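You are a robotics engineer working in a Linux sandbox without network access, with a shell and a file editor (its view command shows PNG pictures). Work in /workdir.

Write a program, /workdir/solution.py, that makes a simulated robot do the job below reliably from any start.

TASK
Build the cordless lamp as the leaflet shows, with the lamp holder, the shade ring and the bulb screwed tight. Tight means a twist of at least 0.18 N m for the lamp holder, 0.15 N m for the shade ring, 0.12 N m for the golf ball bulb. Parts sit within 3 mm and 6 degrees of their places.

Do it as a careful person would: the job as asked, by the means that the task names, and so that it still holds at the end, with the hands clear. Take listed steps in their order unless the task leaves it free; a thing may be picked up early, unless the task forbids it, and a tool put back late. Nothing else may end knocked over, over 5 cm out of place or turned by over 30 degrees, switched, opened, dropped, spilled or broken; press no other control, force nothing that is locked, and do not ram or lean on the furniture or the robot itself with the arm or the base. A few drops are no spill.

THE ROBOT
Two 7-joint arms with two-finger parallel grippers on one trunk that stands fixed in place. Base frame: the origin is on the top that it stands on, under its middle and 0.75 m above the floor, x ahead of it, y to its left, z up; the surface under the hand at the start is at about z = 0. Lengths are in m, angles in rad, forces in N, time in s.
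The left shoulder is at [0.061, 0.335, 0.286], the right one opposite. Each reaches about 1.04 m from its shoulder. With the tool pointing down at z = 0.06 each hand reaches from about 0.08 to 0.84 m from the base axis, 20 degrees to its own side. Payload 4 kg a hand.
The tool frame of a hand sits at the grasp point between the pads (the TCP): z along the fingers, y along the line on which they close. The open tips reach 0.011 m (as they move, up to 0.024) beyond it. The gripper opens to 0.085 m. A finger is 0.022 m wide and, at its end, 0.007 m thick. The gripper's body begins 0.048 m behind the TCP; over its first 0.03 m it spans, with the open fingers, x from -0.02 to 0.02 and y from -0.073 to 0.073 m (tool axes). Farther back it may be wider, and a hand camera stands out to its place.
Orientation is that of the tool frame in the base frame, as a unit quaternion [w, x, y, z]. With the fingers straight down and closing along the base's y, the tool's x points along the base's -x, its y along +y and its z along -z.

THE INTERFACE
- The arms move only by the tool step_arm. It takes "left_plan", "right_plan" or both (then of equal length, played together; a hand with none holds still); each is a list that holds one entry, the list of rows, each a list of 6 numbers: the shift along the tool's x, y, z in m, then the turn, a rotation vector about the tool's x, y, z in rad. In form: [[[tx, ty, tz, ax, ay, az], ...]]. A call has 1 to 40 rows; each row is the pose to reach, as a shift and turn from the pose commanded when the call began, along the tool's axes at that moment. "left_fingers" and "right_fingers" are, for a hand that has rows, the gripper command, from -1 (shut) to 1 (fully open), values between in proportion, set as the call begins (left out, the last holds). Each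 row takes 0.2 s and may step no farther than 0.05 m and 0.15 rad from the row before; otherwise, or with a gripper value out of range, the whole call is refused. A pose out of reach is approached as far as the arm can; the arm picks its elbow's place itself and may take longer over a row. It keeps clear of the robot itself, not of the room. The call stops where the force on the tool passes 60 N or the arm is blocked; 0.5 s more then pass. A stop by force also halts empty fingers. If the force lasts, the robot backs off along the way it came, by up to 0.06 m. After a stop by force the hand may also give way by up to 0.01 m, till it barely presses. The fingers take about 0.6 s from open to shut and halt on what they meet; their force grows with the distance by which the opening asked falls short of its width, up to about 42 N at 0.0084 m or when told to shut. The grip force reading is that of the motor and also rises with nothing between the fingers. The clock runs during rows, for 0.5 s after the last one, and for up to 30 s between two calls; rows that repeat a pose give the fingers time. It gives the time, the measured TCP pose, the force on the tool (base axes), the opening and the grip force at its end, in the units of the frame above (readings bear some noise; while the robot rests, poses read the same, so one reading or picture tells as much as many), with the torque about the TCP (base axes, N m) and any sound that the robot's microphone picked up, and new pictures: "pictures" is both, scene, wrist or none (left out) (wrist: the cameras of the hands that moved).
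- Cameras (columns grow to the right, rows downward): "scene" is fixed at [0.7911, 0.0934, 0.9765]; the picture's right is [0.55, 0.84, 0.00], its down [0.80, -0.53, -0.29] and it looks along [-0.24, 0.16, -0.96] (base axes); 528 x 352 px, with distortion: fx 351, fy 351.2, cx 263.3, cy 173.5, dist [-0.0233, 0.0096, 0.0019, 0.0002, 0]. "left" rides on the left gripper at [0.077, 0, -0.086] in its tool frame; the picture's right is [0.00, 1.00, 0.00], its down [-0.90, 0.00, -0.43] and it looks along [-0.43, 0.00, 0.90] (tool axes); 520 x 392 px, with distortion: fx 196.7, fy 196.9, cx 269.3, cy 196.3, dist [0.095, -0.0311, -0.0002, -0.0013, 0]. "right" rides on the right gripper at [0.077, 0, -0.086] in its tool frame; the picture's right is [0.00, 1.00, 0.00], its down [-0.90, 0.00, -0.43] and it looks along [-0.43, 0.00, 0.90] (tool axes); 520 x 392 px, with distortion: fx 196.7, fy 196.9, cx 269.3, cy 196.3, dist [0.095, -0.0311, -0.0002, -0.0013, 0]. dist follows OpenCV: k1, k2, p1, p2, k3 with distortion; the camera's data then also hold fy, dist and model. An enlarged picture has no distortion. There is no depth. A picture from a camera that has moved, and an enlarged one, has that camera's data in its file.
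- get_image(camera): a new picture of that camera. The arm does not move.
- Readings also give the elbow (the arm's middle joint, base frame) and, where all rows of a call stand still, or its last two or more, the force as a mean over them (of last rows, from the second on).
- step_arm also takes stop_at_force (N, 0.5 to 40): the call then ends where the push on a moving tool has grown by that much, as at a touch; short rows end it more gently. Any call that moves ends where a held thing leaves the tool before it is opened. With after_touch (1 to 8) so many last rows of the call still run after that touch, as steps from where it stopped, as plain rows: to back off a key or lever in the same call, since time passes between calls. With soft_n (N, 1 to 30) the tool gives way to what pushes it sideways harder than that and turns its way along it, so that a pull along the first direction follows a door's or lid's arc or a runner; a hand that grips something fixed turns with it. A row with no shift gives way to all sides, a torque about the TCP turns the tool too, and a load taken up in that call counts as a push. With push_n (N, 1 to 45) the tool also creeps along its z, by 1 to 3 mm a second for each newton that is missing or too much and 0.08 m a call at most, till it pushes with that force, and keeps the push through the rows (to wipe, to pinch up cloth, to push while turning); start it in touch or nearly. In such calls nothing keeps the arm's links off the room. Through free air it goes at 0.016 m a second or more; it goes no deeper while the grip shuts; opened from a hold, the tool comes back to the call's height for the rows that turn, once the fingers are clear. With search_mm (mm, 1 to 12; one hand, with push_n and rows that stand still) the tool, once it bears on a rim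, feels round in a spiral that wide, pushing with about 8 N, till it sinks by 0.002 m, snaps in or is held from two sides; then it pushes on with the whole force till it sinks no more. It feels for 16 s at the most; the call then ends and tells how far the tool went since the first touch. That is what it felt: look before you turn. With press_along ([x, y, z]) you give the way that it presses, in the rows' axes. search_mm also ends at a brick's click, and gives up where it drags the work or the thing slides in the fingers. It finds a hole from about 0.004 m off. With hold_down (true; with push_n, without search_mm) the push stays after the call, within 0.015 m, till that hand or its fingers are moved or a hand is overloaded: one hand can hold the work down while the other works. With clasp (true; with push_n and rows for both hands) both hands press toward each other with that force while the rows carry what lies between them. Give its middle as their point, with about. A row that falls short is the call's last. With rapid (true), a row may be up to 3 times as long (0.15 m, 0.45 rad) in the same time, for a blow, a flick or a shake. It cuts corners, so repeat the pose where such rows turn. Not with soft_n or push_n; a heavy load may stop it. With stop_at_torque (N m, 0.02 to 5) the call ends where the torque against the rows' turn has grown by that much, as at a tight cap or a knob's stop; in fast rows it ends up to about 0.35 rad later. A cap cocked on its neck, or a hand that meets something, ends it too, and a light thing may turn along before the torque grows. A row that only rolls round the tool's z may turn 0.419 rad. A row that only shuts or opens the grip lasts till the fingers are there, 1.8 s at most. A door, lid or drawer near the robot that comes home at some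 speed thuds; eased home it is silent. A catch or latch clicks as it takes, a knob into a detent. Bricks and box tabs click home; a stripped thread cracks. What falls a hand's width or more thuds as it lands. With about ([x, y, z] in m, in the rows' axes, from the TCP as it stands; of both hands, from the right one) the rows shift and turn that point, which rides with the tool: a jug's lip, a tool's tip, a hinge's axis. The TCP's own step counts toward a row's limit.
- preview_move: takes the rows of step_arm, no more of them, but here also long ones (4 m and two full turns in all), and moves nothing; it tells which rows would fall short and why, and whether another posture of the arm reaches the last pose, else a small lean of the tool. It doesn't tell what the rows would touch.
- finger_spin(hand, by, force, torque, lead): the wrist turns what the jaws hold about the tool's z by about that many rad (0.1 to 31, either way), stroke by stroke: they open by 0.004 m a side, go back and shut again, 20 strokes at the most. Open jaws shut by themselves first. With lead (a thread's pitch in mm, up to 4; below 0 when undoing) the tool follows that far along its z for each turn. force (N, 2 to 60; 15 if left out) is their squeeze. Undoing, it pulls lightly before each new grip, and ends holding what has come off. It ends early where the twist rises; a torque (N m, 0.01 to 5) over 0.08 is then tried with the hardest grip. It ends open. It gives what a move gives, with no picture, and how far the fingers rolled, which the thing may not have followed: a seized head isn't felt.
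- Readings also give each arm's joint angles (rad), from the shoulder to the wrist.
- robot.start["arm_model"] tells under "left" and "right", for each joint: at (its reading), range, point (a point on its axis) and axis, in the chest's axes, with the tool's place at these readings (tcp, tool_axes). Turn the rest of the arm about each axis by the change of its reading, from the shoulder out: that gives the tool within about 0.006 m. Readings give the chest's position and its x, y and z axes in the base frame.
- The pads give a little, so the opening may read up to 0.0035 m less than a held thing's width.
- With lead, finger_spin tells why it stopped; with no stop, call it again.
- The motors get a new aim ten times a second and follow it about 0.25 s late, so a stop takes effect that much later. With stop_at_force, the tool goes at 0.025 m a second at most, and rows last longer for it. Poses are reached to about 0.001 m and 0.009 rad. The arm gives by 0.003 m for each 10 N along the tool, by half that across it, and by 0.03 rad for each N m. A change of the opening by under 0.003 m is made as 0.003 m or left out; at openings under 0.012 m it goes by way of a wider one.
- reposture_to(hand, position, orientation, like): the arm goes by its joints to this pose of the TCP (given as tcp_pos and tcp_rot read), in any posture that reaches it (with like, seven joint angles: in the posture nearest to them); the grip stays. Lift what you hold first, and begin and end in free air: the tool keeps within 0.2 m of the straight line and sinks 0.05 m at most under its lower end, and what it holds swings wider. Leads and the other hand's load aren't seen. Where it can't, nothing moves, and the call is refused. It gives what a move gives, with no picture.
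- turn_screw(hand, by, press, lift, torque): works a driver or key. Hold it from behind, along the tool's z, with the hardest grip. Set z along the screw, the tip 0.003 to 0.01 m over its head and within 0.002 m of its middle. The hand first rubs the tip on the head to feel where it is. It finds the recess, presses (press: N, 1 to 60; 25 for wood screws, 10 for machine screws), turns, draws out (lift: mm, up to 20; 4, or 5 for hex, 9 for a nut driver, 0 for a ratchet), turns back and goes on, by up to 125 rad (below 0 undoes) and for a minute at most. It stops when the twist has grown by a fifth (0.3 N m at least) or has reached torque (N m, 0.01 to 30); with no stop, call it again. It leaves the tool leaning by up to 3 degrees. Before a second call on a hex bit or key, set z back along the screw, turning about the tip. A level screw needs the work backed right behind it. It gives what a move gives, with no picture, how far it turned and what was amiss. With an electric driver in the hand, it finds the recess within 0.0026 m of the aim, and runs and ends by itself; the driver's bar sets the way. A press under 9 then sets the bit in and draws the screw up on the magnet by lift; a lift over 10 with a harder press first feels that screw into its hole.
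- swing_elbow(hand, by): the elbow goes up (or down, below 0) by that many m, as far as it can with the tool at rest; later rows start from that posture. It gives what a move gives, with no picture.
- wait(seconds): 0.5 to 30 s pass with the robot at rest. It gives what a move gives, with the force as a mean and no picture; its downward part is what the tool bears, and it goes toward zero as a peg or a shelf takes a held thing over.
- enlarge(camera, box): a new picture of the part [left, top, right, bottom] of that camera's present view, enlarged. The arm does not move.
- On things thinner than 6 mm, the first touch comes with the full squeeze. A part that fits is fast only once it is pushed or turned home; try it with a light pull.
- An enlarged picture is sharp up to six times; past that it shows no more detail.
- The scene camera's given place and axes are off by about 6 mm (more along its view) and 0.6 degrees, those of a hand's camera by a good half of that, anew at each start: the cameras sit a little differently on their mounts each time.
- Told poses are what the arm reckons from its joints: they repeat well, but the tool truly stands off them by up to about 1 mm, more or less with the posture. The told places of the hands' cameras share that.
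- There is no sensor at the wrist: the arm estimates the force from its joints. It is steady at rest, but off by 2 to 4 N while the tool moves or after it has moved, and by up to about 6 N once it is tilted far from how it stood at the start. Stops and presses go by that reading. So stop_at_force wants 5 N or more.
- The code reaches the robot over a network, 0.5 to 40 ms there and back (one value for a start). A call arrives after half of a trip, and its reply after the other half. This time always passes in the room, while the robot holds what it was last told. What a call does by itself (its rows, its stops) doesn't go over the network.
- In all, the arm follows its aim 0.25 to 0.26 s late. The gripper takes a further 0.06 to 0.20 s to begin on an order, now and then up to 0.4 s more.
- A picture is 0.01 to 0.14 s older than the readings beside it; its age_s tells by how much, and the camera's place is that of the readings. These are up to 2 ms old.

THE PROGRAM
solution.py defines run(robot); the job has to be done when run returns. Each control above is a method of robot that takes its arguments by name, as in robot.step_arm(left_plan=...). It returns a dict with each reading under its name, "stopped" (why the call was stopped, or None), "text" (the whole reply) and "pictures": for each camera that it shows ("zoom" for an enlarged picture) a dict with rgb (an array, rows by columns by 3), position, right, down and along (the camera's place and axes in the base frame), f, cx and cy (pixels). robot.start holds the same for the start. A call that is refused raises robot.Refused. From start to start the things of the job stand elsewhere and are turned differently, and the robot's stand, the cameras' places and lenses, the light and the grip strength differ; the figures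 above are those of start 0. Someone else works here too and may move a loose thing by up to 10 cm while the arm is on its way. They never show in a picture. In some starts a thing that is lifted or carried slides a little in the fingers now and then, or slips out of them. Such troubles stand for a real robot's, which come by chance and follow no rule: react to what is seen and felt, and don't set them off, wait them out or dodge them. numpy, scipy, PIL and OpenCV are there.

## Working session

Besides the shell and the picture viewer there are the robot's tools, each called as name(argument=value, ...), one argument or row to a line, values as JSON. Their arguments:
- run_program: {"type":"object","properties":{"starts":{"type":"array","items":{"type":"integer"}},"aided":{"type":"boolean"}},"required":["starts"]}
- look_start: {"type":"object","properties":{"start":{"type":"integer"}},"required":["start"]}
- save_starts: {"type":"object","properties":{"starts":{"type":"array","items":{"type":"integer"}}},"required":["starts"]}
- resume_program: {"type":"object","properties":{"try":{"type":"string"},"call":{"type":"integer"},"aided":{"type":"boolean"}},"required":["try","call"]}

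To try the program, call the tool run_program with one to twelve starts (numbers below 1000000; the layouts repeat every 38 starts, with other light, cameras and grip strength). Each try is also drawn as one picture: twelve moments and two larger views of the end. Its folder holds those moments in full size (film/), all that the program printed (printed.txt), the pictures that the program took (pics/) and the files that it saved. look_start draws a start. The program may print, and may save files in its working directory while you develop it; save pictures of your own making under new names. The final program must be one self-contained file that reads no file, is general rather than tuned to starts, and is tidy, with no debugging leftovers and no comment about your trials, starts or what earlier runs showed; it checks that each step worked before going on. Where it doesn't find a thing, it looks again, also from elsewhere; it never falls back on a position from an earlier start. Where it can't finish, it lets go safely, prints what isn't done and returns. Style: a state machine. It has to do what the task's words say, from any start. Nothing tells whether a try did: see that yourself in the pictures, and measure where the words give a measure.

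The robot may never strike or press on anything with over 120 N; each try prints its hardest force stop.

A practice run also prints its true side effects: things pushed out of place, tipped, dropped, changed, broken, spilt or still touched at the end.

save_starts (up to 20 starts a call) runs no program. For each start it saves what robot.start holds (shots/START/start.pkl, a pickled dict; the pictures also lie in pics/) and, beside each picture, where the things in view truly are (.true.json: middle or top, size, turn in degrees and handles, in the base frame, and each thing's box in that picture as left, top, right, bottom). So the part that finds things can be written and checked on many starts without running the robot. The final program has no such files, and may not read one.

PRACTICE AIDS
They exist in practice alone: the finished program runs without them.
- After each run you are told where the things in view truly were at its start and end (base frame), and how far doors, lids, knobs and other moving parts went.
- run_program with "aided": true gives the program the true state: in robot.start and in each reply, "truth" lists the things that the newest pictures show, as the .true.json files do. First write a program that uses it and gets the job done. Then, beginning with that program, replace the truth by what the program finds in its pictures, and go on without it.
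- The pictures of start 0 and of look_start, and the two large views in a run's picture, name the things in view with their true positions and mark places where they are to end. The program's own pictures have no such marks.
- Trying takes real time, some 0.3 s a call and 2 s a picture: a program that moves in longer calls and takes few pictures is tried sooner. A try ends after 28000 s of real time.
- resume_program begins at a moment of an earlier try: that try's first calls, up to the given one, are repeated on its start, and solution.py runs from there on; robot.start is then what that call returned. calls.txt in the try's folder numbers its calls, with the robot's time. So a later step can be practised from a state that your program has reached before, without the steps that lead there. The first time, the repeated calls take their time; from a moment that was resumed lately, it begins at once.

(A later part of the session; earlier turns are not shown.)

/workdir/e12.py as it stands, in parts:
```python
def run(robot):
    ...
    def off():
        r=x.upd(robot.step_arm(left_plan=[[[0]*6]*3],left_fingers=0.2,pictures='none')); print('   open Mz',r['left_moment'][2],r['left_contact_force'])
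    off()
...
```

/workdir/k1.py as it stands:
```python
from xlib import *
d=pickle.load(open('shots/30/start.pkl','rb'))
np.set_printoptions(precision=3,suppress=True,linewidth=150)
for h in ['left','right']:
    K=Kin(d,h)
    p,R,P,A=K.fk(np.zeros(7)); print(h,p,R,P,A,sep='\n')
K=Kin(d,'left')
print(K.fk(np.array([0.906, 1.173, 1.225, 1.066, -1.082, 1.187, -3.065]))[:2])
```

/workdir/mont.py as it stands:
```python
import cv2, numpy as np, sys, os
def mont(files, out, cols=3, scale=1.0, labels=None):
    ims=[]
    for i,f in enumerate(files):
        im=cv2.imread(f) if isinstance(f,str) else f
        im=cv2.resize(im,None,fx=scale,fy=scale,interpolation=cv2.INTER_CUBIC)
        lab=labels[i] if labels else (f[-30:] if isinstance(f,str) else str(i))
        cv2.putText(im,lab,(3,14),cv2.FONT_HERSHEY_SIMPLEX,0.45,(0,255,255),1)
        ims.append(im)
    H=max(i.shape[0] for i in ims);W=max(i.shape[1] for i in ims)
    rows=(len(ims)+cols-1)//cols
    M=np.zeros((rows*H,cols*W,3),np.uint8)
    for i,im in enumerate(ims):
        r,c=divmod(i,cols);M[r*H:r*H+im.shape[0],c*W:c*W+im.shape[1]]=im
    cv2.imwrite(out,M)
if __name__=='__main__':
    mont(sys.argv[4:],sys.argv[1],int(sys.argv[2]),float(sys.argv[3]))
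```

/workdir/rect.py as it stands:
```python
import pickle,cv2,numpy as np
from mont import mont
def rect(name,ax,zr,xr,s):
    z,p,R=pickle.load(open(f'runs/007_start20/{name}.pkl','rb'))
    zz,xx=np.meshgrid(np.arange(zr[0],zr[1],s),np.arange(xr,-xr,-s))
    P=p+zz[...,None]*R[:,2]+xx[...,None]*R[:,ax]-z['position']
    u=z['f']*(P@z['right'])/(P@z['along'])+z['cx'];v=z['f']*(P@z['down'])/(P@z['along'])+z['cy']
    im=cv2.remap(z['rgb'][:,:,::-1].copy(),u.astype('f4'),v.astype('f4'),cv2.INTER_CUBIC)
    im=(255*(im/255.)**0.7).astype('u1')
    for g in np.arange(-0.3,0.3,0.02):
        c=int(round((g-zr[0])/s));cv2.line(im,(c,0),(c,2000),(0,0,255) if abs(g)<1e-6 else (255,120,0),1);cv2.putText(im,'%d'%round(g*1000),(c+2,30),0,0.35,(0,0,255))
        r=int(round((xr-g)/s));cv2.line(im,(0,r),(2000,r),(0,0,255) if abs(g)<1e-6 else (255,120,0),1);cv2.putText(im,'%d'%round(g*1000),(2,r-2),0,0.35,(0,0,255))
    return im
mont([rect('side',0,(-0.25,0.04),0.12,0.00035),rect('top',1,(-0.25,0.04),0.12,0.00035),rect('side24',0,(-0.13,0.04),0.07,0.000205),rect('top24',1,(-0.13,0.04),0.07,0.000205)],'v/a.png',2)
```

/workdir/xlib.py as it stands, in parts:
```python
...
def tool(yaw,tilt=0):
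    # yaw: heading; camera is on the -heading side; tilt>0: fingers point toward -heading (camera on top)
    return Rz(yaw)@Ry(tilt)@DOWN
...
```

View /workdir/v/a.png

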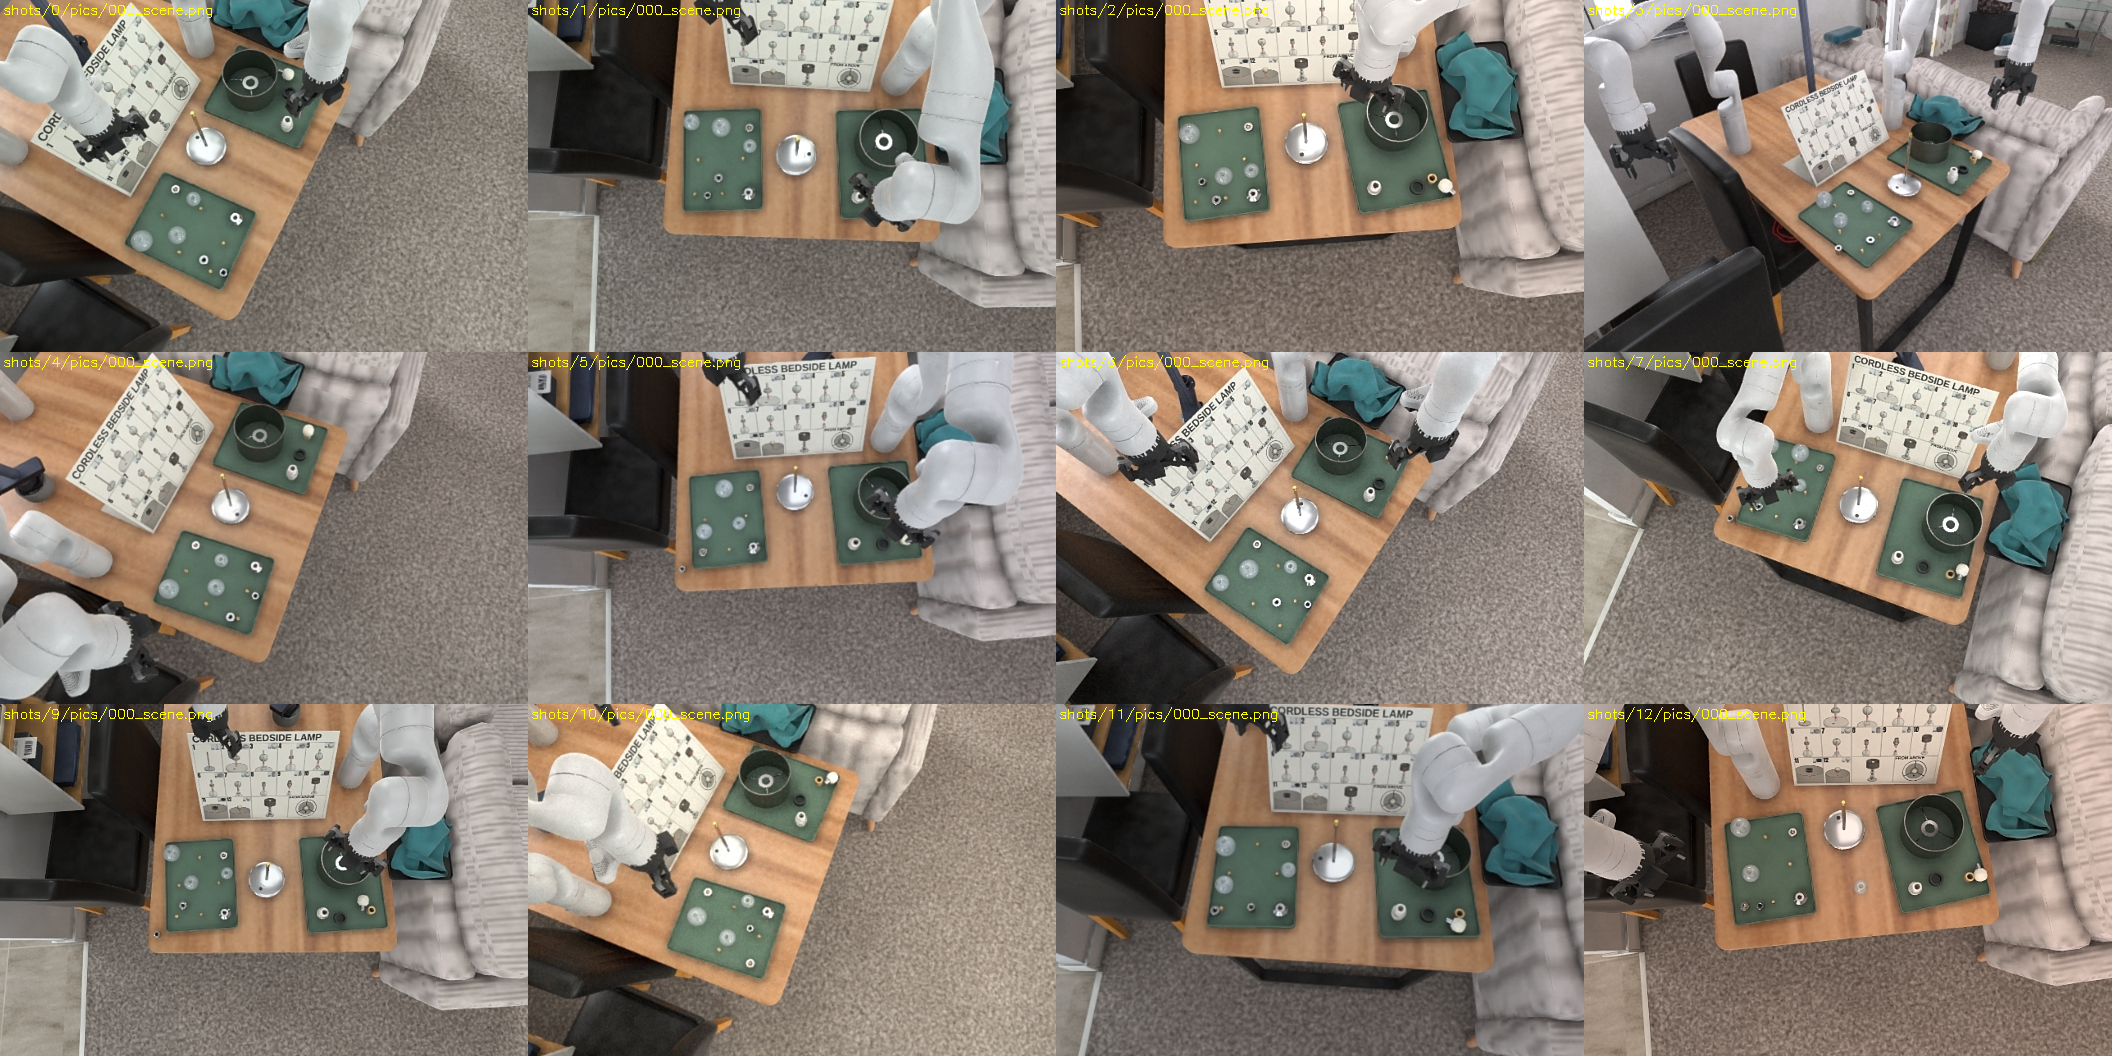

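View /workdir/v/d.png

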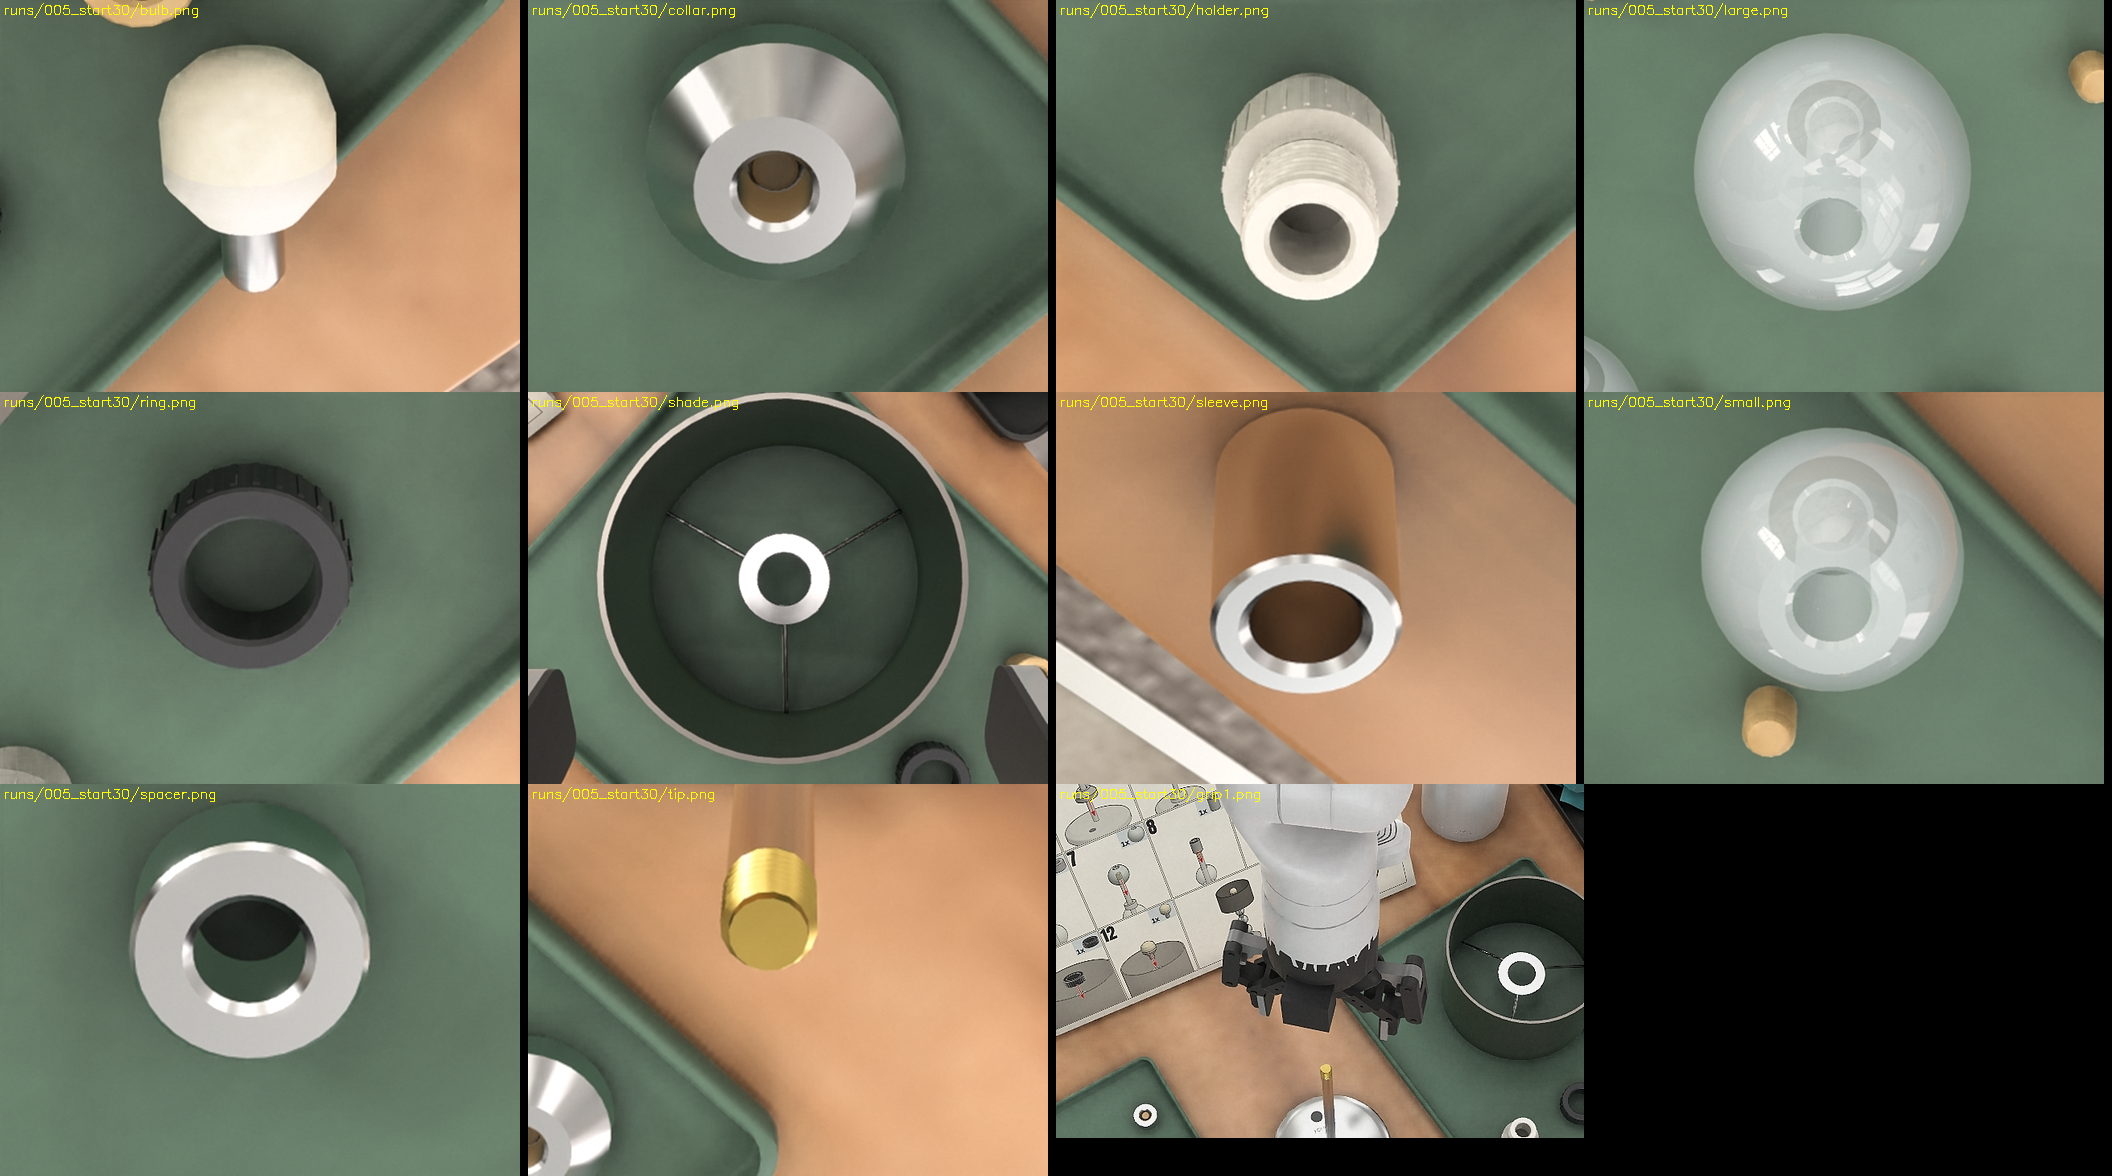

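```bash
cd /workdir && mkdir -p old && mv e*.py k1.py rect.py old/ && python3 - <<'E'
import pickle,numpy as np,json
np.set_printoptions(precision=3,suppress=True,linewidth=200)
s=pickle.load(open('shots/0/start.pkl','rb'))
print(s.keys()); print(s['arm_model']['left']); 
for k,v in s['pictures'].items(): print(k,{a:b for a,b in v.items() if a!='rgb'})
z=pickle.load(open('runs/005_start30/ring.pkl','rb')); print({a:b for a,b in z.items() if a!='rgb'},z['rgb'].shape)
for i in range(38):
    if i==8: continue
    s=pickle.load(open(f'shots/{i}/start.pkl','rb'))
    T={t['name']:t for t in json.load(open(f'shots/{i}/pics/000_scene.true.json'))['things']}
    print(i,np.array(s['left_tcp_pos']),np.array(s['left_joint angles']),np.array(s['right_tcp_pos']),np.array(s['right_joint angles']),T.get('lamp base',{}).get('centre'))
E
```

```text
dict_keys(['stopped', 'text', 'time_s', 'left_tcp_pos', 'left_tcp_rot', 'left_contact_force', 'left_moment', 'left_grip_width', 'left_grasp_force', 'left_joint angles', 'left_elbow', 'right_tcp_pos', 'right_tcp_rot', 'right_contact_force', 'right_moment', 'right_grip_width', 'right_grasp_force', 'right_joint angles', 'right_elbow', 'chest position', 'chest axes', 'pictures', 'arm_model'])
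{'at': [0.27873, 0.48276, 0.68085, 1.46328, -0.30788, 1.30394, -2.71695], 'range': [[-3.05433, 3.05433], [-2.19911, 2.19911], [-3.05433, 3.05433], [0.03491, 2.53073], [-3.05433, 3.05433], [-2.04204, 2.04204], [-3.05433, 3.05433]], 'point': [[0.06, 0.33, -0.1283], [0.0615, 0.3352, 0.0], [0.1571, 0.3144, 0.1864], [0.2531, 0.2818, 0.3709], [0.4381, 0.3594, 0.3141], [0.5312, 0.4016, 0.2862], [0.5313, 0.4014, 0.1187]], 'axis': [[0.0, 0.0, -1.0], [0.2752, 0.9614, 0.0], [0.4463, -0.1277, 0.8857], [-0.3222, 0.9004, 0.2922], [0.878, 0.3997, -0.2635], [-0.4144, 0.9101, -0.0001], [0.0003, 0.0, -1.0]], 'slides': [False, False, False, False, False, False, False], 'tcp': [0.5313, 0.4014, -0.0233], 'tool_axes': [[-1.0, -0.0026, -0.0003], [-0.0026, 1.0, 0.0], [0.0003, 0.0, -1.0]]}
scene {'position': array([0.791, 0.093, 0.977]), 'right': array([0.549, 0.836, 0.   ]), 'down': array([ 0.8  , -0.526, -0.289]), 'along': array([-0.241,  0.159, -0.957]), 'f': 351.0, 'cx': 263.3, 'cy': 173.5, 'fy': 351.2, 'dist': array([-0.023,  0.01 ,  0.002,  0.   ,  0.   ]), 'model': 'radial', 'age_s': 0.1}
right {'position': array([ 0.3  , -0.009,  0.336]), 'right': array([0.002, 1.   , 0.002]), 'down': array([ 0.903, -0.003,  0.431]), 'along': array([ 0.431,  0.001, -0.903]), 'f': 196.7, 'cx': 269.3, 'cy': 196.3, 'fy': 196.9, 'dist': array([ 0.095, -0.031, -0.   , -0.001,  0.   ]), 'model': 'radial', 'age_s': 0.042}
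left {'position': array([0.455, 0.402, 0.35 ]), 'right': array([-0.002,  1.   , -0.   ]), 'down': array([0.903, 0.002, 0.43 ]), 'along': array([ 0.43 ,  0.001, -0.903]), 'f': 196.7, 'cx': 269.3, 'cy': 196.3, 'fy': 196.9, 'dist': array([ 0.095, -0.031, -0.   , -0.001,  0.   ]), 'model': 'radial', 'age_s': 0.039}
{'position': array([0.276, 0.514, 0.24 ]), 'right': array([ 0.007,  1.   , -0.002]), 'down': array([ 0.902, -0.006,  0.432]), 'along': array([ 0.432, -0.005, -0.902]), 'f': 1223.1, 'cx': 261.4, 'cy': 200.5, 'age_s': 0.034} (392, 520, 3)
0 [0.531 0.402 0.262] [ 0.279  0.483  0.681  1.463 -0.307  1.304 -2.717] [ 0.376 -0.01   0.251] [ 0.764  0.386 -0.035  1.564  0.014  1.192  2.339] [0.379, 0.162, 0.114]
1 [0.429 0.495 0.266] [ 0.054  0.297  0.63   1.693 -0.185  1.213 -2.52 ] [0.376 0.017 0.316] [ 0.829  0.386  0.003  1.347 -0.002  1.408  2.314] [0.437, 0.277, 0.114]
2 [0.395 0.374 0.344] [ 1.873 -0.628  1.278  1.698  0.6    1.635  2.527] [ 0.513 -0.473  0.299] [ 0.208  0.485  0.841  1.386 -0.358  1.429 -2.517] [0.46, 0.26, 0.114]
3 [0.498 0.528 0.303] [-0.019  0.463  0.661  1.353 -0.278  1.422 -2.47 ] [ 0.494 -0.523  0.263] [ 0.026  0.483  0.705  1.468 -0.316  1.307 -2.436] [0.466, 0.222, 0.114]
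4 [ 0.459 -0.037  0.36 ] [ 0.436  0.667 -0.754  0.881  0.443  1.721  2.14 ] [ 0.169 -0.663  0.326] [-1.093  0.099  0.185  1.695 -0.019  1.349 -1.861] [0.49, -0.403, 0.114]
5 [0.391 0.489 0.353] [ 0.19   0.15   0.763  1.583 -0.105  1.452 -2.562] [0.375 0.03  0.351] [ 0.853  0.4    0.007  1.215 -0.003  1.527  2.297] [0.393, 0.227, 0.114]
6 [0.5   0.512 0.308] [ 0.066  0.463  0.744  1.358 -0.309  1.438 -2.477] [ 0.376 -0.022  0.326] [ 0.752  0.316 -0.026  1.414  0.009  1.412  2.363] [0.446, 0.233, 0.114]
7 [ 0.539 -0.068  0.319] [ 0.744  0.845  0.209  0.524 -0.159  1.782  2.505] [ 0.358 -0.555  0.252] [-0.339  0.216  0.38   1.81  -0.089  1.131 -2.393] [0.384, -0.321, 0.114]
9 [0.426 0.476 0.299] [ 0.374  0.3    1.005  1.656 -0.262  1.326 -2.468] [0.375 0.032 0.287] [ 0.852  0.426 -0.002  1.379  0.     1.337  2.29 ] [0.54, 0.324, 0.114]
10 [ 0.375 -0.035  0.36 ] [ 0.86   0.408  0.007  1.171 -0.003  1.56   2.286] [ 0.361 -0.469  0.347] [-0.007  0.042  0.454  1.691 -0.017  1.414 -2.677] [0.49, -0.355, 0.114]
11 [0.455 0.355 0.273] [-0.927  0.656 -1.456  1.662  0.658  1.428  2.532] [ 0.373 -0.048  0.342] [ 0.614  0.271 -0.157  1.429  0.042  1.442  2.368] [0.403, 0.167, 0.114]
12 [ 0.543 -0.029  0.278] [ 0.435  0.808 -0.564  0.824  0.396  1.59   2.306] [ 0.168 -0.662  0.335] [-0.778  0.096  0.539  1.679 -0.049  1.382 -1.817] [0.335, -0.301, 0.114]
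13 [0.411 0.473 0.354] [-0.01   0.162  0.461  1.541 -0.072  1.456 -2.667] [0.373 0.051 0.35 ] [ 0.888  0.438  0.012  1.155 -0.005  1.548  2.264] [0.527, 0.326, 0.114]
14 [0.433 0.329 0.353] [ 2.108 -0.614  1.412  1.581  0.609  1.651  2.468] [ 0.458 -0.042  0.267] [ 0.515  0.475 -0.175  1.377  0.082  1.299  2.449] [0.461, 0.166, 0.114]
15 [ 0.458 -0.041  0.359] [ 0.461  0.665 -0.709  0.871  0.419  1.721  2.152] [ 0.398 -0.485  0.353] [ 0.105  0.15   0.644  1.573 -0.091  1.449 -2.599] [0.396, -0.305, 0.114]
16 [ 0.374 -0.032  0.267] [ 0.721  0.45  -0.206  1.419  0.093  1.285  2.21 ] [ 0.067 -0.805  0.263] [-1.401  0.431  0.239  1.456 -0.103  1.267 -1.492] [0.39, -0.429, 0.114]
17 [0.464 0.421 0.353] [ 0.548  0.36   1.129  1.456 -0.325  1.529 -2.576] [ 0.458 -0.039  0.261] [ 0.539  0.48  -0.145  1.382  0.07   1.283  2.454] [0.472, 0.244, 0.114]
18 [ 0.541 -0.051  0.307] [ 0.668  0.798  0.003  0.656 -0.003  1.688  2.475] [ 0.388 -0.493  0.318] [ 0.073  0.152  0.635  1.684 -0.093  1.335 -2.562] [0.494, -0.358, 0.114]
19 [0.417 0.64  0.321] [-0.478  0.403  0.375  1.323 -0.145  1.443 -2.299] [ 0.519 -0.45   0.325] [ 0.276  0.482  0.89   1.319 -0.37   1.51  -2.562] [0.416, 0.288, 0.114]
20 [0.471 0.576 0.264] [-0.161  0.473  0.599  1.449 -0.269  1.304 -2.361] [0.372 0.059 0.302] [ 0.913  0.461  0.035  1.272 -0.016  1.407  2.262] [0.418, 0.299, 0.114]
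21 [ 0.453 -0.079  0.359] [ 0.782  0.658 -0.054  0.756  0.033  1.73   2.321] [ 0.454 -0.6    0.278] [-0.344  0.436  0.403  1.417 -0.173  1.321 -2.386] [0.514, -0.324, 0.114]
22 [0.482 0.441 0.267] [ 0.162  0.367  0.597  1.592 -0.215  1.25  -2.672] [ 0.376 -0.006  0.249] [ 0.778  0.391 -0.023  1.557  0.009  1.194  2.339] [0.398, 0.194, 0.114]
23 [ 0.459 -0.029  0.36 ] [ 0.698  0.56  -0.066  0.927  0.035  1.655  2.389] [ 0.41  -0.631  0.27 ] [-0.613  0.393  0.147  1.485 -0.059  1.267 -2.375] [0.352, -0.253, 0.114]
24 [ 0.459 -0.034  0.36 ] [ 0.414  0.672 -0.801  0.892  0.469  1.724  2.128] [ 0.355 -0.534  0.344] [-0.223  0.112  0.442  1.63  -0.051  1.408 -2.473] [0.456, -0.308, 0.114]
25 [0.419 0.575 0.321] [-0.276  0.311  0.456  1.464 -0.138  1.396 -2.407] [ 0.376 -0.013  0.307] [ 0.763  0.342 -0.033  1.44   0.01   1.361  2.347] [0.496, 0.287, 0.114]
26 [0.411 0.474 0.292] [ 0.328  0.241  0.911  1.719 -0.199  1.274 -2.515] [0.374 0.04  0.316] [ 0.874  0.426  0.016  1.285 -0.007  1.429  2.283] [0.43, 0.288, 0.114]
27 [ 0.459 -0.035  0.359] [ 0.421  0.67  -0.782  0.888  0.459  1.723  2.133] [ 0.209 -0.781  0.305] [-0.812  0.454  0.709  1.37  -0.293  1.424 -1.628] [0.483, -0.485, 0.114]
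28 [ 0.369 -0.072  0.359] [ 0.915  0.476  0.005  1.065 -0.002  1.6    2.231] [ 0.407 -0.427  0.339] [ 0.642  0.176  1.105  1.651 -0.161  1.412 -2.662] [0.397, -0.441, 0.114]
29 [0.425 0.461 0.347] [ 0.148  0.195  0.616  1.543 -0.113  1.442 -2.667] [0.374 0.044 0.255] [ 0.862  0.468 -0.014  1.419  0.007  1.255  2.264] [0.456, 0.314, 0.114]
30 [0.459 0.596 0.258] [-0.346  0.454  0.38   1.456 -0.173  1.265 -2.4  ] [ 0.514 -0.47   0.284] [ 0.061  0.445  0.567  1.417 -0.239  1.347 -2.628] [0.486, 0.279, 0.114]
31 [ 0.374 -0.047  0.348] [ 0.897  0.431  0.037  1.175 -0.016  1.536  2.279] [ 0.434 -0.455  0.358] [ 0.538  0.307  1.19   1.504 -0.286  1.518 -2.489] [0.374, -0.273, 0.114]
32 [0.439 0.401 0.342] [ 0.644  0.258  1.087  1.573 -0.23   1.449 -2.683] [ 0.505 -0.496  0.252] [ 0.175  0.531  0.862  1.494 -0.408  1.307 -2.414] [0.501, 0.267, 0.114]
33 [0.385 0.491 0.339] [-0.007  0.127  0.529  1.632 -0.065  1.4   -2.597] [0.373 0.045 0.289] [ 0.874  0.447  0.003  1.34  -0.002  1.356  2.271] [0.494, 0.279, 0.114]
34 [ 0.453 -0.078  0.355] [ 0.801  0.651  0.002  0.78  -0.002  1.712  2.342] [ 0.424 -0.622  0.261] [-0.511  0.414  0.248  1.491 -0.105  1.25  -2.372] [0.524, -0.461, 0.114]
35 [ 0.542 -0.041  0.302] [ 0.656  0.775  0.01   0.716 -0.009  1.649  2.492] [ 0.423 -0.568  0.354] [-0.197  0.307  0.553  1.379 -0.162  1.501 -2.402] [0.413, -0.274, 0.114]
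36 [0.381 0.497 0.305] [-0.037  0.147  0.524  1.723 -0.075  1.293 -2.566] [0.377 0.013 0.338] [ 0.843  0.372  0.03   1.293 -0.01   1.473  2.327] [0.513, 0.269, 0.114]
37 [ 0.372 -0.051  0.357] [ 0.923  0.435  0.073  1.14  -0.031  1.567  2.286] [ 0.17  -0.663  0.318] [-0.976  0.103  0.316  1.717 -0.033  1.325 -1.841] [0.49, -0.48, 0.114]
```

```bash
mkdir -p /workdir/src && cd /workdir && cat > src/p0.py <<'E'
import math
from dataclasses import dataclass

import cv2
import numpy as np
from scipy.optimize import least_squares
from scipy.spatial.transform import Rotation

UP = np.array([0.0, 0.0, 1.0])
FULL_OPEN = 0.085


# ---------------------------------------------------------------- geometry

def turn(vector):
    """Rotation matrix of a rotation vector."""
    return cv2.Rodrigues(np.asarray(vector, float))[0]


def rotvec(matrix):
    return Rotation.from_matrix(matrix).as_rotvec()


def unit(vector):
    vector = np.asarray(vector, float)
    return vector / np.maximum(np.linalg.norm(vector, axis=-1, keepdims=True), 1e-12)


def angle_between(a, b):
    return math.acos(np.clip(unit(a) @ unit(b), -1.0, 1.0))


def swing(a, b):
    """The smallest rotation that takes direction a to direction b."""
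    normal = np.cross(a, b)
    if np.linalg.norm(normal) < 1e-9:
        normal = np.cross(a, [0.6, 0.8, 0.0])
    return turn(unit(normal) * angle_between(a, b))


def bearing(vector):
    return math.atan2(vector[1], vector[0])


def wrap(angle):
    return (angle + math.pi) % (2 * math.pi) - math.pi


def tool_axes(heading, tilt=0.0):
    """Fingers down, then leaned by tilt toward heading, with the camera on that side."""
    return turn(UP * heading) @ turn([0.0, -tilt, 0.0]) @ np.diag([1.0, -1.0, -1.0])


@dataclass(frozen=True)
class Pose:
    """A frame in the base frame: origin p and axes R."""
    p: np.ndarray
    R: np.ndarray

    def shifted(self, by):
        return Pose(self.p + by, self.R)

    def to_base(self, points):
        return points @ self.R.T + self.p

    def to_local(self, points):
        return (points - self.p) @ self.R

    def toward(self, other, share):
        return Pose(self.p + share * (other.p - self.p),
                    self.R @ turn(share * rotvec(self.R.T @ other.R)))
E
cat > src/p1.py <<'E'


# -------------------------------------------------------------------- arms

class Chain:
    """Kinematics of one arm, for many postures at once."""

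    def __init__(self, start, side):
        model = start["arm_model"][side]
        chest = Pose(np.array(start["chest position"]), np.array(start["chest axes"]).T)
        self.zero = np.array(model["at"])
        self.limits = np.array(model["range"])
        self.points = chest.to_base(np.array(model["point"]))
        self.axes = unit(np.array(model["axis"]) @ chest.R.T)
        self.skew = np.cross(np.eye(3), self.axes[:, None, :])
        self.tool = Pose(chest.to_base(np.array(model["tcp"])), chest.R @ np.array(model["tool_axes"]).T)
        self.shoulder, elbow, wrist = self.points[[1, 3, 5]]
        self.upper = np.linalg.norm(elbow - self.shoulder)
        self.fore = np.linalg.norm(wrist - elbow)
        self.hand = np.linalg.norm(self.tool.p - wrist)
        bent = self.forward(np.array([[0.0, 1.0, 0.0, 1.0, 0.0, 1.0, 0.0]]))
        self.zero_heading = bearing(bent[0][0] - self.shoulder)

    def forward(self, q):
        """Tool positions, tool axes, joint points and joint axes."""
        change = (q - self.zero)[:, :, None, None]
        turns = np.eye(3) + np.sin(change) * self.skew + (1 - np.cos(change)) * (self.skew @ self.skew)
        R, t = np.tile(np.eye(3), (len(q), 1, 1)), np.zeros((len(q), 3))
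        points, axes = [], []
        for i, (point, axis) in enumerate(zip(self.points, self.axes)):
            points.append(R @ point + t)
            axes.append(R @ axis)
            R = R @ turns[:, i]
            t = points[-1] - R @ point
        return R @ self.tool.p + t, R @ self.tool.R, np.stack(points, 1), np.stack(axes, 1)

    def refine(self, q, p, R, steps, pull):
        """Damped Newton steps toward tool poses; spare freedom eases the twisting joints."""
        for _ in range(steps):
            at, axes_at, points, axes = self.forward(q)
            error = np.hstack([p - at, 0.3 * rotvec(R @ axes_at.transpose(0, 2, 1))])
            J = np.concatenate([np.cross(axes, at[:, None] - points), 0.3 * axes], 2).transpose(0, 2, 1)
            inverse = J.transpose(0, 2, 1) @ np.linalg.inv(J @ J.transpose(0, 2, 1) + 1e-5 * np.eye(6))
            ease = -pull * q * [0, 0, 1.0, 0, 0.1, 0, 0]
            step = (inverse @ (error[..., None] - J @ ease[..., None]))[..., 0] + ease
            q = q + step * np.minimum(1.0, 0.4 / np.maximum(abs(step).max(1, keepdims=True), 1e-9))
        at, axes_at = self.forward(q)[:2]
        miss = np.linalg.norm(p - at, axis=1) + 0.3 * np.linalg.norm(rotvec(R @ axes_at.transpose(0, 2, 1)), axis=1)
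        return q, miss

    def margin(self, q):
        """Distance from the nearest joint limit."""
        return np.minimum(q - self.limits[:, 0], self.limits[:, 1] - q).min(-1)

    def solve(self, poses):
        """Elbow-up postures for tool poses, and their margins (negative: out of reach)."""
        p, R = np.array([pose.p for pose in poses]), np.array([pose.R for pose in poses])
        wrist = p - self.hand * R[:, :, 2] - self.shoulder
        span = np.linalg.norm(wrist, axis=1)
        heading = np.arctan2(wrist[:, 1], wrist[:, 0])
        outward = np.stack([np.cos(heading), np.sin(heading), 0 * heading], 1)
        cosine = (span ** 2 - self.upper ** 2 - self.fore ** 2) / (2 * self.upper * self.fore)
        q = np.zeros((len(p), 7))
        q[:, 0] = wrap(heading - self.zero_heading) * self.axes[0, 2]
        q[:, 3] = np.arccos(np.clip(cosine, -0.9, 0.99))
        q[:, 1] = np.arccos(wrist[:, 2] / span) - np.arctan2(
            self.fore * np.sin(q[:, 3]), self.upper + self.fore * np.cos(q[:, 3]))
        q[:, 5] = math.pi - np.arctan2((R[:, :, 2] * outward).sum(1), -R[:, 2, 2]) - q[:, 1] - q[:, 3]
        _, straight, _, axes = self.forward(q)
        rolled = straight.transpose(0, 2, 1) @ R
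        q[:, 6] = np.arctan2(rolled[:, 1, 0] - rolled[:, 0, 1], rolled[:, 0, 0] + rolled[:, 1, 1]) \
            * np.sign((axes[:, 6] * straight[:, :, 2]).sum(1))
        q, _ = self.refine(q, p, R, 14, 0.4)
        q, miss = self.refine(q, p, R, 3, 0.0)
        q = wrap(q)
        return q, np.where(miss < 0.001, self.margin(q), -1.0)


class Arm:
    """One arm: keeps the last readings and the commanded pose, and turns poses into rows."""

    def __init__(self, robot, side):
        self.robot, self.side = robot, side
        self.chain = Chain(robot.start, side)
        self.read(robot.start)
        self.aim = self.pose

    def read(self, reply):
        side = self.side
        w, x, y, z = reply[side + "_tcp_rot"]
        self.pose = Pose(np.array(reply[side + "_tcp_pos"]), Rotation.from_quat([x, y, z, w]).as_matrix())
        self.q = np.array(reply[side + "_joint angles"])
        self.width = reply[side + "_grip_width"]
        self.squeeze = reply[side + "_grasp_force"]
        self.force = np.array(reply[side + "_contact_force"])
        self.moment = np.array(reply[side + "_moment"])
        self.text = reply["text"]
        self.stopped = reply["stopped"]

    def step(self, poses, width=None, **options):
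        """One call through the given poses, a row each. True if it ran to its end."""
        rows = [[*map(float, self.aim.to_local(pose.p)), *map(float, rotvec(self.aim.R.T @ pose.R))]
                for pose in poses]
        return self.send(rows, poses[-1], width, **options)

    def send(self, rows, end, width=None, **options):
        options[self.side + "_plan"] = [rows]
        if width is not None:
            options[self.side + "_fingers"] = float(np.clip(2 * width / FULL_OPEN - 1, -1, 1))
        self.read(self.robot.step_arm(pictures="none", **options))
        done = not self.stopped and "out of reach" not in self.text
        self.aim = end if done else self.pose
        return done

    def follow(self, poses, stride=0.045, settle=0, **options):
        """Goes through the poses on straight legs. True if it got there."""
        rows, last = [], self.aim
        for pose in poses:
            count = max(np.linalg.norm(pose.p - last.p) / stride,
                        np.linalg.norm(rotvec(last.R.T @ pose.R)) / 0.14)
            count = max(1, math.ceil(count - 1e-6))
            rows += [last.toward(pose, (i + 1) / count) for i in range(count)]
            last = pose
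        rows += [last] * settle
        while rows:
            count = 1
            while count < min(len(rows), 40) and np.linalg.norm(rotvec(self.aim.R.T @ rows[count].R)) < 2.8:
                count += 1
            if not self.step(rows[:count], **options):
                return False
            rows = rows[count:]
        return True

    def grip(self, width, rows=3):
        return self.step([self.aim] * rows, width)

    def reposture(self, pose, q):
        x, y, z, w = map(float, Rotation.from_matrix(pose.R).as_quat())
        self.read(self.robot.reposture_to(hand=self.side, position=pose.p.tolist(),
                                          orientation=[w, x, y, z], like=q.tolist()))
        self.aim = self.pose if self.stopped else pose
        return not self.stopped

    def picture(self):
        return self.robot.get_image(camera=self.side)["pictures"][self.side]
E
cat > t1.py <<'E'
import pickle,json,time
exec(open('src/p0.py').read()+open('src/p1.py').read())
np.set_printoptions(precision=3,suppress=True,linewidth=200)
s=pickle.load(open('shots/0/start.pkl','rb'))
for side in ('left','right'):
    c=Chain(s,side); print(c.upper,c.fore,c.hand,c.zero_heading,c.shoulder,c.axes[0])
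    poses=[Pose(c.shoulder*[1,1,0]+[r,0,0.03],tool_axes(h,t)) for r in (.15,.3,.5,.7,.85) for t in (0,.87) for h in np.radians([0,45,90,135,180])]
    t=time.time(); q,m=c.solve(poses); print(time.time()-t)
    if side=='left':
        for a,b,p in zip(q,m,poses): print(p.p,p.R[:,2],a,round(b,2))
E
python3 t1.py
```

```text
0.42086687919103355 0.3144292289212312 0.3095000807754338 -0.009601380328647798 [0.062 0.335 0.286] [ 0.  0. -1.]
0.06265711784362793
[0.212 0.335 0.03 ] [ 0.  0. -1.] [-0.041  0.538  0.003  2.809  0.009 -0.205  0.035] -0.28
[0.212 0.335 0.03 ] [ 0.  0. -1.] [-0.041  0.538  0.003  2.809  0.009 -0.205 -0.75 ] -0.28
[0.212 0.335 0.03 ] [ 0.  0. -1.] [-0.041  0.538  0.003  2.809  0.009 -0.205 -1.536] -0.28
[0.212 0.335 0.03 ] [ 0.  0. -1.] [-0.041  0.538  0.003  2.809  0.009 -0.205 -2.321] -0.28
[0.212 0.335 0.03 ] [ 0.  0. -1.] [-0.041  0.538  0.003  2.809  0.009 -0.205 -3.106] -0.28
[0.212 0.335 0.03 ] [ 0.764  0.    -0.645] [-3.094  2.151 -0.004 -3.139  0.032 -1.283  3.1  ] -1.0
[0.212 0.335 0.03 ] [ 0.54   0.54  -0.645] [ 2.04   1.254  0.557  2.782  0.023 -0.111 -2.45 ] -0.25
[0.212 0.335 0.03 ] [ 0.     0.764 -0.645] [1.091 0.93  0.137 2.41  0.586 0.648 3.123] -0.07
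[0.212 0.335 0.03 ] [-0.54   0.54  -0.645] [ 0.494  0.913  0.037  2.151  0.273  0.936 -3.077] -0.02
[0.212 0.335 0.03 ] [-0.764  0.    -0.645] [-0.016  0.924  0.002  2.051  0.014  1.037 -3.137] -0.08
[0.362 0.335 0.03 ] [ 0.  0. -1.] [-0.022  0.555 -0.001  2.33   0.001  0.257  0.02 ] 0.2
[0.362 0.335 0.03 ] [ 0.  0. -1.] [-0.022  0.555 -0.001  2.33   0.001  0.257 -0.765] 0.2
[0.362 0.335 0.03 ] [ 0.  0. -1.] [-0.022  0.555 -0.001  2.33   0.001  0.257 -1.551] 0.2
[0.362 0.335 0.03 ] [ 0.  0. -1.] [-0.022  0.555 -0.001  2.33   0.001  0.257 -2.336] 0.2
[0.362 0.335 0.03 ] [ 0.  0. -1.] [-0.022  0.555 -0.001  2.33   0.001  0.257 -3.121] -0.07
[0.362 0.335 0.03 ] [ 0.764  0.    -0.645] [-0.122  2.285 -0.041  3.139  1.6   -3.042  1.721] -1.0
[0.362 0.335 0.03 ] [ 0.54   0.54  -0.645] [ 1.334  1.129  0.633  2.63  -0.73  -0.437 -1.104] -0.1
[0.362 0.335 0.03 ] [ 0.     0.764 -0.645] [ 0.731  0.921  0.11   2.079  0.765  0.902 -2.927] 0.13
[0.362 0.335 0.03 ] [-0.54   0.54  -0.645] [ 0.35   1.006  0.031  1.672  0.336  1.29  -2.914] 0.14
[0.362 0.335 0.03 ] [-0.764  0.    -0.645] [-0.012  1.057  0.001  1.507  0.009  1.448 -3.134] -0.08
[0.562 0.335 0.03 ] [ 0.  0. -1.] [-0.013  0.794 -0.     1.652 -0.     0.695  0.013] 0.88
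[0.562 0.335 0.03 ] [ 0.  0. -1.] [-0.013  0.794 -0.     1.652 -0.     0.695 -0.772] 0.88
[0.562 0.335 0.03 ] [ 0.  0. -1.] [-0.013  0.794 -0.     1.652 -0.     0.695 -1.558] 0.88
[0.562 0.335 0.03 ] [ 0.  0. -1.] [-0.013  0.794 -0.     1.652 -0.     0.696 -2.343] 0.71
[0.562 0.335 0.03 ] [ 0.  0. -1.] [-0.013  0.794 -0.     1.652 -0.     0.696 -3.129] -0.07
[0.562 0.335 0.03 ] [ 0.764  0.    -0.645] [-0.025  0.937 -0.001  2.443  0.021 -1.108  0.007] 0.09
[0.562 0.335 0.03 ] [ 0.54   0.54  -0.645] [ 1.069  1.157  0.914  2.128 -0.526 -0.097 -0.912] 0.4
[0.562 0.335 0.03 ] [ 0.     0.764 -0.645] [ 0.482  1.075  0.092  1.45   0.762  1.18  -2.501] 0.55
[0.562 0.335 0.03 ] [-0.54   0.54  -0.645] [ 0.247  1.351  0.036  0.71   0.399  1.841 -2.629] 0.2
[0.562 0.335 0.03 ] [-0.764  0.    -0.645] [-0.009  1.798  0.009 -0.358  0.002  2.565 -3.126] -1.0
[0.762 0.335 0.03 ] [ 0.  0. -1.] [-0.009  1.241  0.     0.596 -0.     1.305  0.009] 0.56
[0.762 0.335 0.03 ] [ 0.  0. -1.] [-0.009  1.241  0.     0.595 -0.     1.305 -0.776] 0.56
[0.762 0.335 0.03 ] [ 0.  0. -1.] [-0.009  1.241  0.     0.595 -0.     1.305 -1.561] 0.56
[0.762 0.335 0.03 ] [ 0.  0. -1.] [-0.009  1.242  0.     0.595 -0.     1.305 -2.347] 0.56
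[0.762 0.335 0.03 ] [ 0.  0. -1.] [-0.009  1.242  0.     0.595 -0.     1.305 -3.132] -0.08
[0.762 0.335 0.03 ] [ 0.764  0.    -0.645] [-0.017  0.976 -0.004  1.786  0.019 -0.491 -0.005] 0.74
[0.762 0.335 0.03 ] [ 0.54   0.54  -0.645] [ 0.665  1.187  0.697  1.441  0.559  0.338 -1.761] 1.01
[0.762 0.335 0.03 ] [ 0.     0.764 -0.645] [ 0.331  1.514  0.08   0.31   0.724  1.628 -1.956] -1.0
[0.762 0.335 0.03 ] [-0.54   0.54  -0.645] [ 0.19   1.739  0.2   -0.258  0.229  2.376 -2.393] -1.0
[0.762 0.335 0.03 ] [-0.764  0.    -0.645] [ 0.002  1.741  0.027 -0.258 -0.004  2.525 -3.104] -1.0
[0.912 0.335 0.03 ] [ 0.  0. -1.] [ 0.001  1.619  0.008 -0.258 -0.006  1.776  0.022] -1.0
[0.912 0.335 0.03 ] [ 0.  0. -1.] [ 0.001  1.619  0.008 -0.258 -0.006  1.776 -0.763] -1.0
[0.912 0.335 0.03 ] [ 0.  0. -1.] [ 0.001  1.619  0.008 -0.258 -0.006  1.776 -1.548] -1.0
[0.912 0.335 0.03 ] [ 0.  0. -1.] [ 0.001  1.619  0.008 -0.258 -0.006  1.776 -2.334] -1.0
[0.912 0.335 0.03 ] [ 0.  0. -1.] [ 0.001  1.619  0.008 -0.258 -0.006  1.776 -3.119] -1.0
[0.912 0.335 0.03 ] [ 0.764  0.    -0.645] [-0.017  1.177 -0.014  1.161  0.01  -0.066  0.008] 1.02
[0.912 0.335 0.03 ] [ 0.54   0.54  -0.645] [ 0.268  1.403  0.152  0.581  0.818  0.856 -1.523] 0.55
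[0.912 0.335 0.03 ] [ 0.     0.764 -0.645] [ 0.258  1.719  0.297 -0.258  0.323  1.914 -1.751] -1.0
[0.912 0.335 0.03 ] [-0.54   0.54  -0.645] [ 0.166  1.727  0.162 -0.258  0.151  2.404 -2.45 ] -1.0
[0.912 0.335 0.03 ] [-0.764  0.    -0.645] [ 0.004  1.733  0.03  -0.258 -0.004  2.532 -3.099] -1.0
0.42076417385514175 0.31444940769541924 0.30950059773771044 0.007774696305517255 [ 0.064 -0.334  0.286] [0. 0. 1.]
0.05636715888977051
```

```bash
cd /workdir && cat > x1.py <<'E'

import pickle, time
np.set_printoptions(precision=3,suppress=True,linewidth=200)
LOG=[]
def glide(arm,goal):
    q1,m=arm.chain.solve([goal]); q1=q1[0]
    if m[0]<0: print('unreachable',goal.p); return False
    q0=arm.q; n=int(max(abs(q1-q0).max()/0.1,2))+1
    s=np.linspace(0,1,n+1)[:,None]
    p,R,_,_=arm.chain.forward(q0+s*(q1-q0))
    p=p+(1-s)*(arm.aim.p-p[0])+s*(goal.p-p[-1])
    poses=[Pose(a,b) for a,b in zip(p[1:-1],R[1:-1])]+[goal]
    t=time.time()
    ok=arm.follow(poses)
    LOG.append((arm.side,q0,[(x.p,x.R) for x in poses],arm.q.copy()))
    print(arm.side,ok,n,'q',arm.q,'want',q1,'err',(arm.pose.p-goal.p)*1000,round(time.time()-t,1),arm.stopped)
    return ok
CAM=np.array([0.077,0,-0.086])
def above(c,heading,tilt=0.21):
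    R=tool_axes(heading,tilt); return Pose(np.array(c)-R@CAM,R)
def box(pic,P,half):
    C=np.array([pic['right'],pic['down'],pic['along']]); v=C@(np.array(P)-pic['position']); u=pic['f']*v[:2]/v[2]+[pic['cx'],pic['cy']]; r=pic['f']*half/v[2]
    H,W=pic['rgb'].shape[:2]; a=W/H
    return [int(round(b)) for b in np.clip([u[0]-r*a,u[1]-r,u[0]+r*a,u[1]+r],0,[W,H,W,H])]
def run(robot):
    D={}; t0=time.time()
    arms={s:Arm(robot,s) for s in ('left','right')}
    def keep(name,r,cam,arm=None):
        D[name]=dict(pic=r['pictures'][cam],truth=r.get('truth'),pose=arm and (arm.pose.p,arm.pose.R)); return r['pictures'][cam]
    for s,a in arms.items():
        a.follow([a.aim.shifted(UP*0.02)])
        glide(a,above([0.46,a.chain.shoulder[1],0.66],0))
    T={}
    for s,a in arms.items():
        r=robot.get_image(camera=s); keep('look_'+s,r,s,a)
        for t in r['truth']: T[t['name']]=t
    lamp=np.array(T['lamp base']['centre'])
    near='left' if lamp[1]>0 else 'right'; far='right' if near=='left' else 'left'
    f=arms[far]; h=1.0*np.sign(f.chain.shoulder[1])
    glide(f,Pose(f.chain.shoulder*[1,1,0]+[0.3*math.cos(h),0.3*math.sin(h),0.45],tool_axes(h)))
    a=arms[near]
    for nm in ('lamp shade tray','lamp base','lamp stem tray'):
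        c=np.array(T[nm]['centre'])*[1,1,0]; d=c-a.chain.shoulder*[1,1,0]; r=np.linalg.norm(d)
        cam=c+d/r*(np.clip(r,0.33,0.62)-r)+UP*0.5
        glide(a,above(cam,bearing(d)))
        w=keep('wide_'+nm,robot.get_image(camera=near),near,a)
        keep('tile_'+nm,robot.enlarge(camera=near,box=box(w,c,0.19)),'zoom',a)
    tip=lamp*[1,1,0]+[0,0,0.228]; b=bearing(tip-a.chain.shoulder)
    for i,(dh,tl) in enumerate([(-1.9,0),(0,0),(1.9,0),(1.3,0.87),(-1.3,0.87)]):
        R=tool_axes(b+dh,tl)
        if not glide(a,Pose(tip+UP*0.06-R[:,2]*0.014,R)): continue
        w=keep(f'rodw{i}',robot.get_image(camera=near),near,a)
        keep(f'rod{i}',robot.enlarge(camera=near,box=box(w,tip,0.025)),'zoom',a)
    glide(a,Pose(a.chain.shoulder*[1,1,0]+[0.2,0.25*np.sign(a.chain.shoulder[1]),0.45],tool_axes(0.9*np.sign(a.chain.shoulder[1]))))
    r=robot.get_image(camera='scene'); w=keep('scene',r,'scene')
    for t in r['truth']: T[t['name']]=t
    keep('leaflet',robot.enlarge(camera='scene',box=box(w,T['cordless lamp leaflet']['centre'],0.16)),'zoom')
    D['log']=LOG; D['start']={k:v for k,v in robot.start.items() if k!='pictures'}
    pickle.dump(D,open('data.pkl','wb')); print('real',time.time()-t0,'sim',r['time_s'], time.strftime('%X'))
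E
cat src/p0.py src/p1.py x1.py > solution.py
```

```text
(no output)
```

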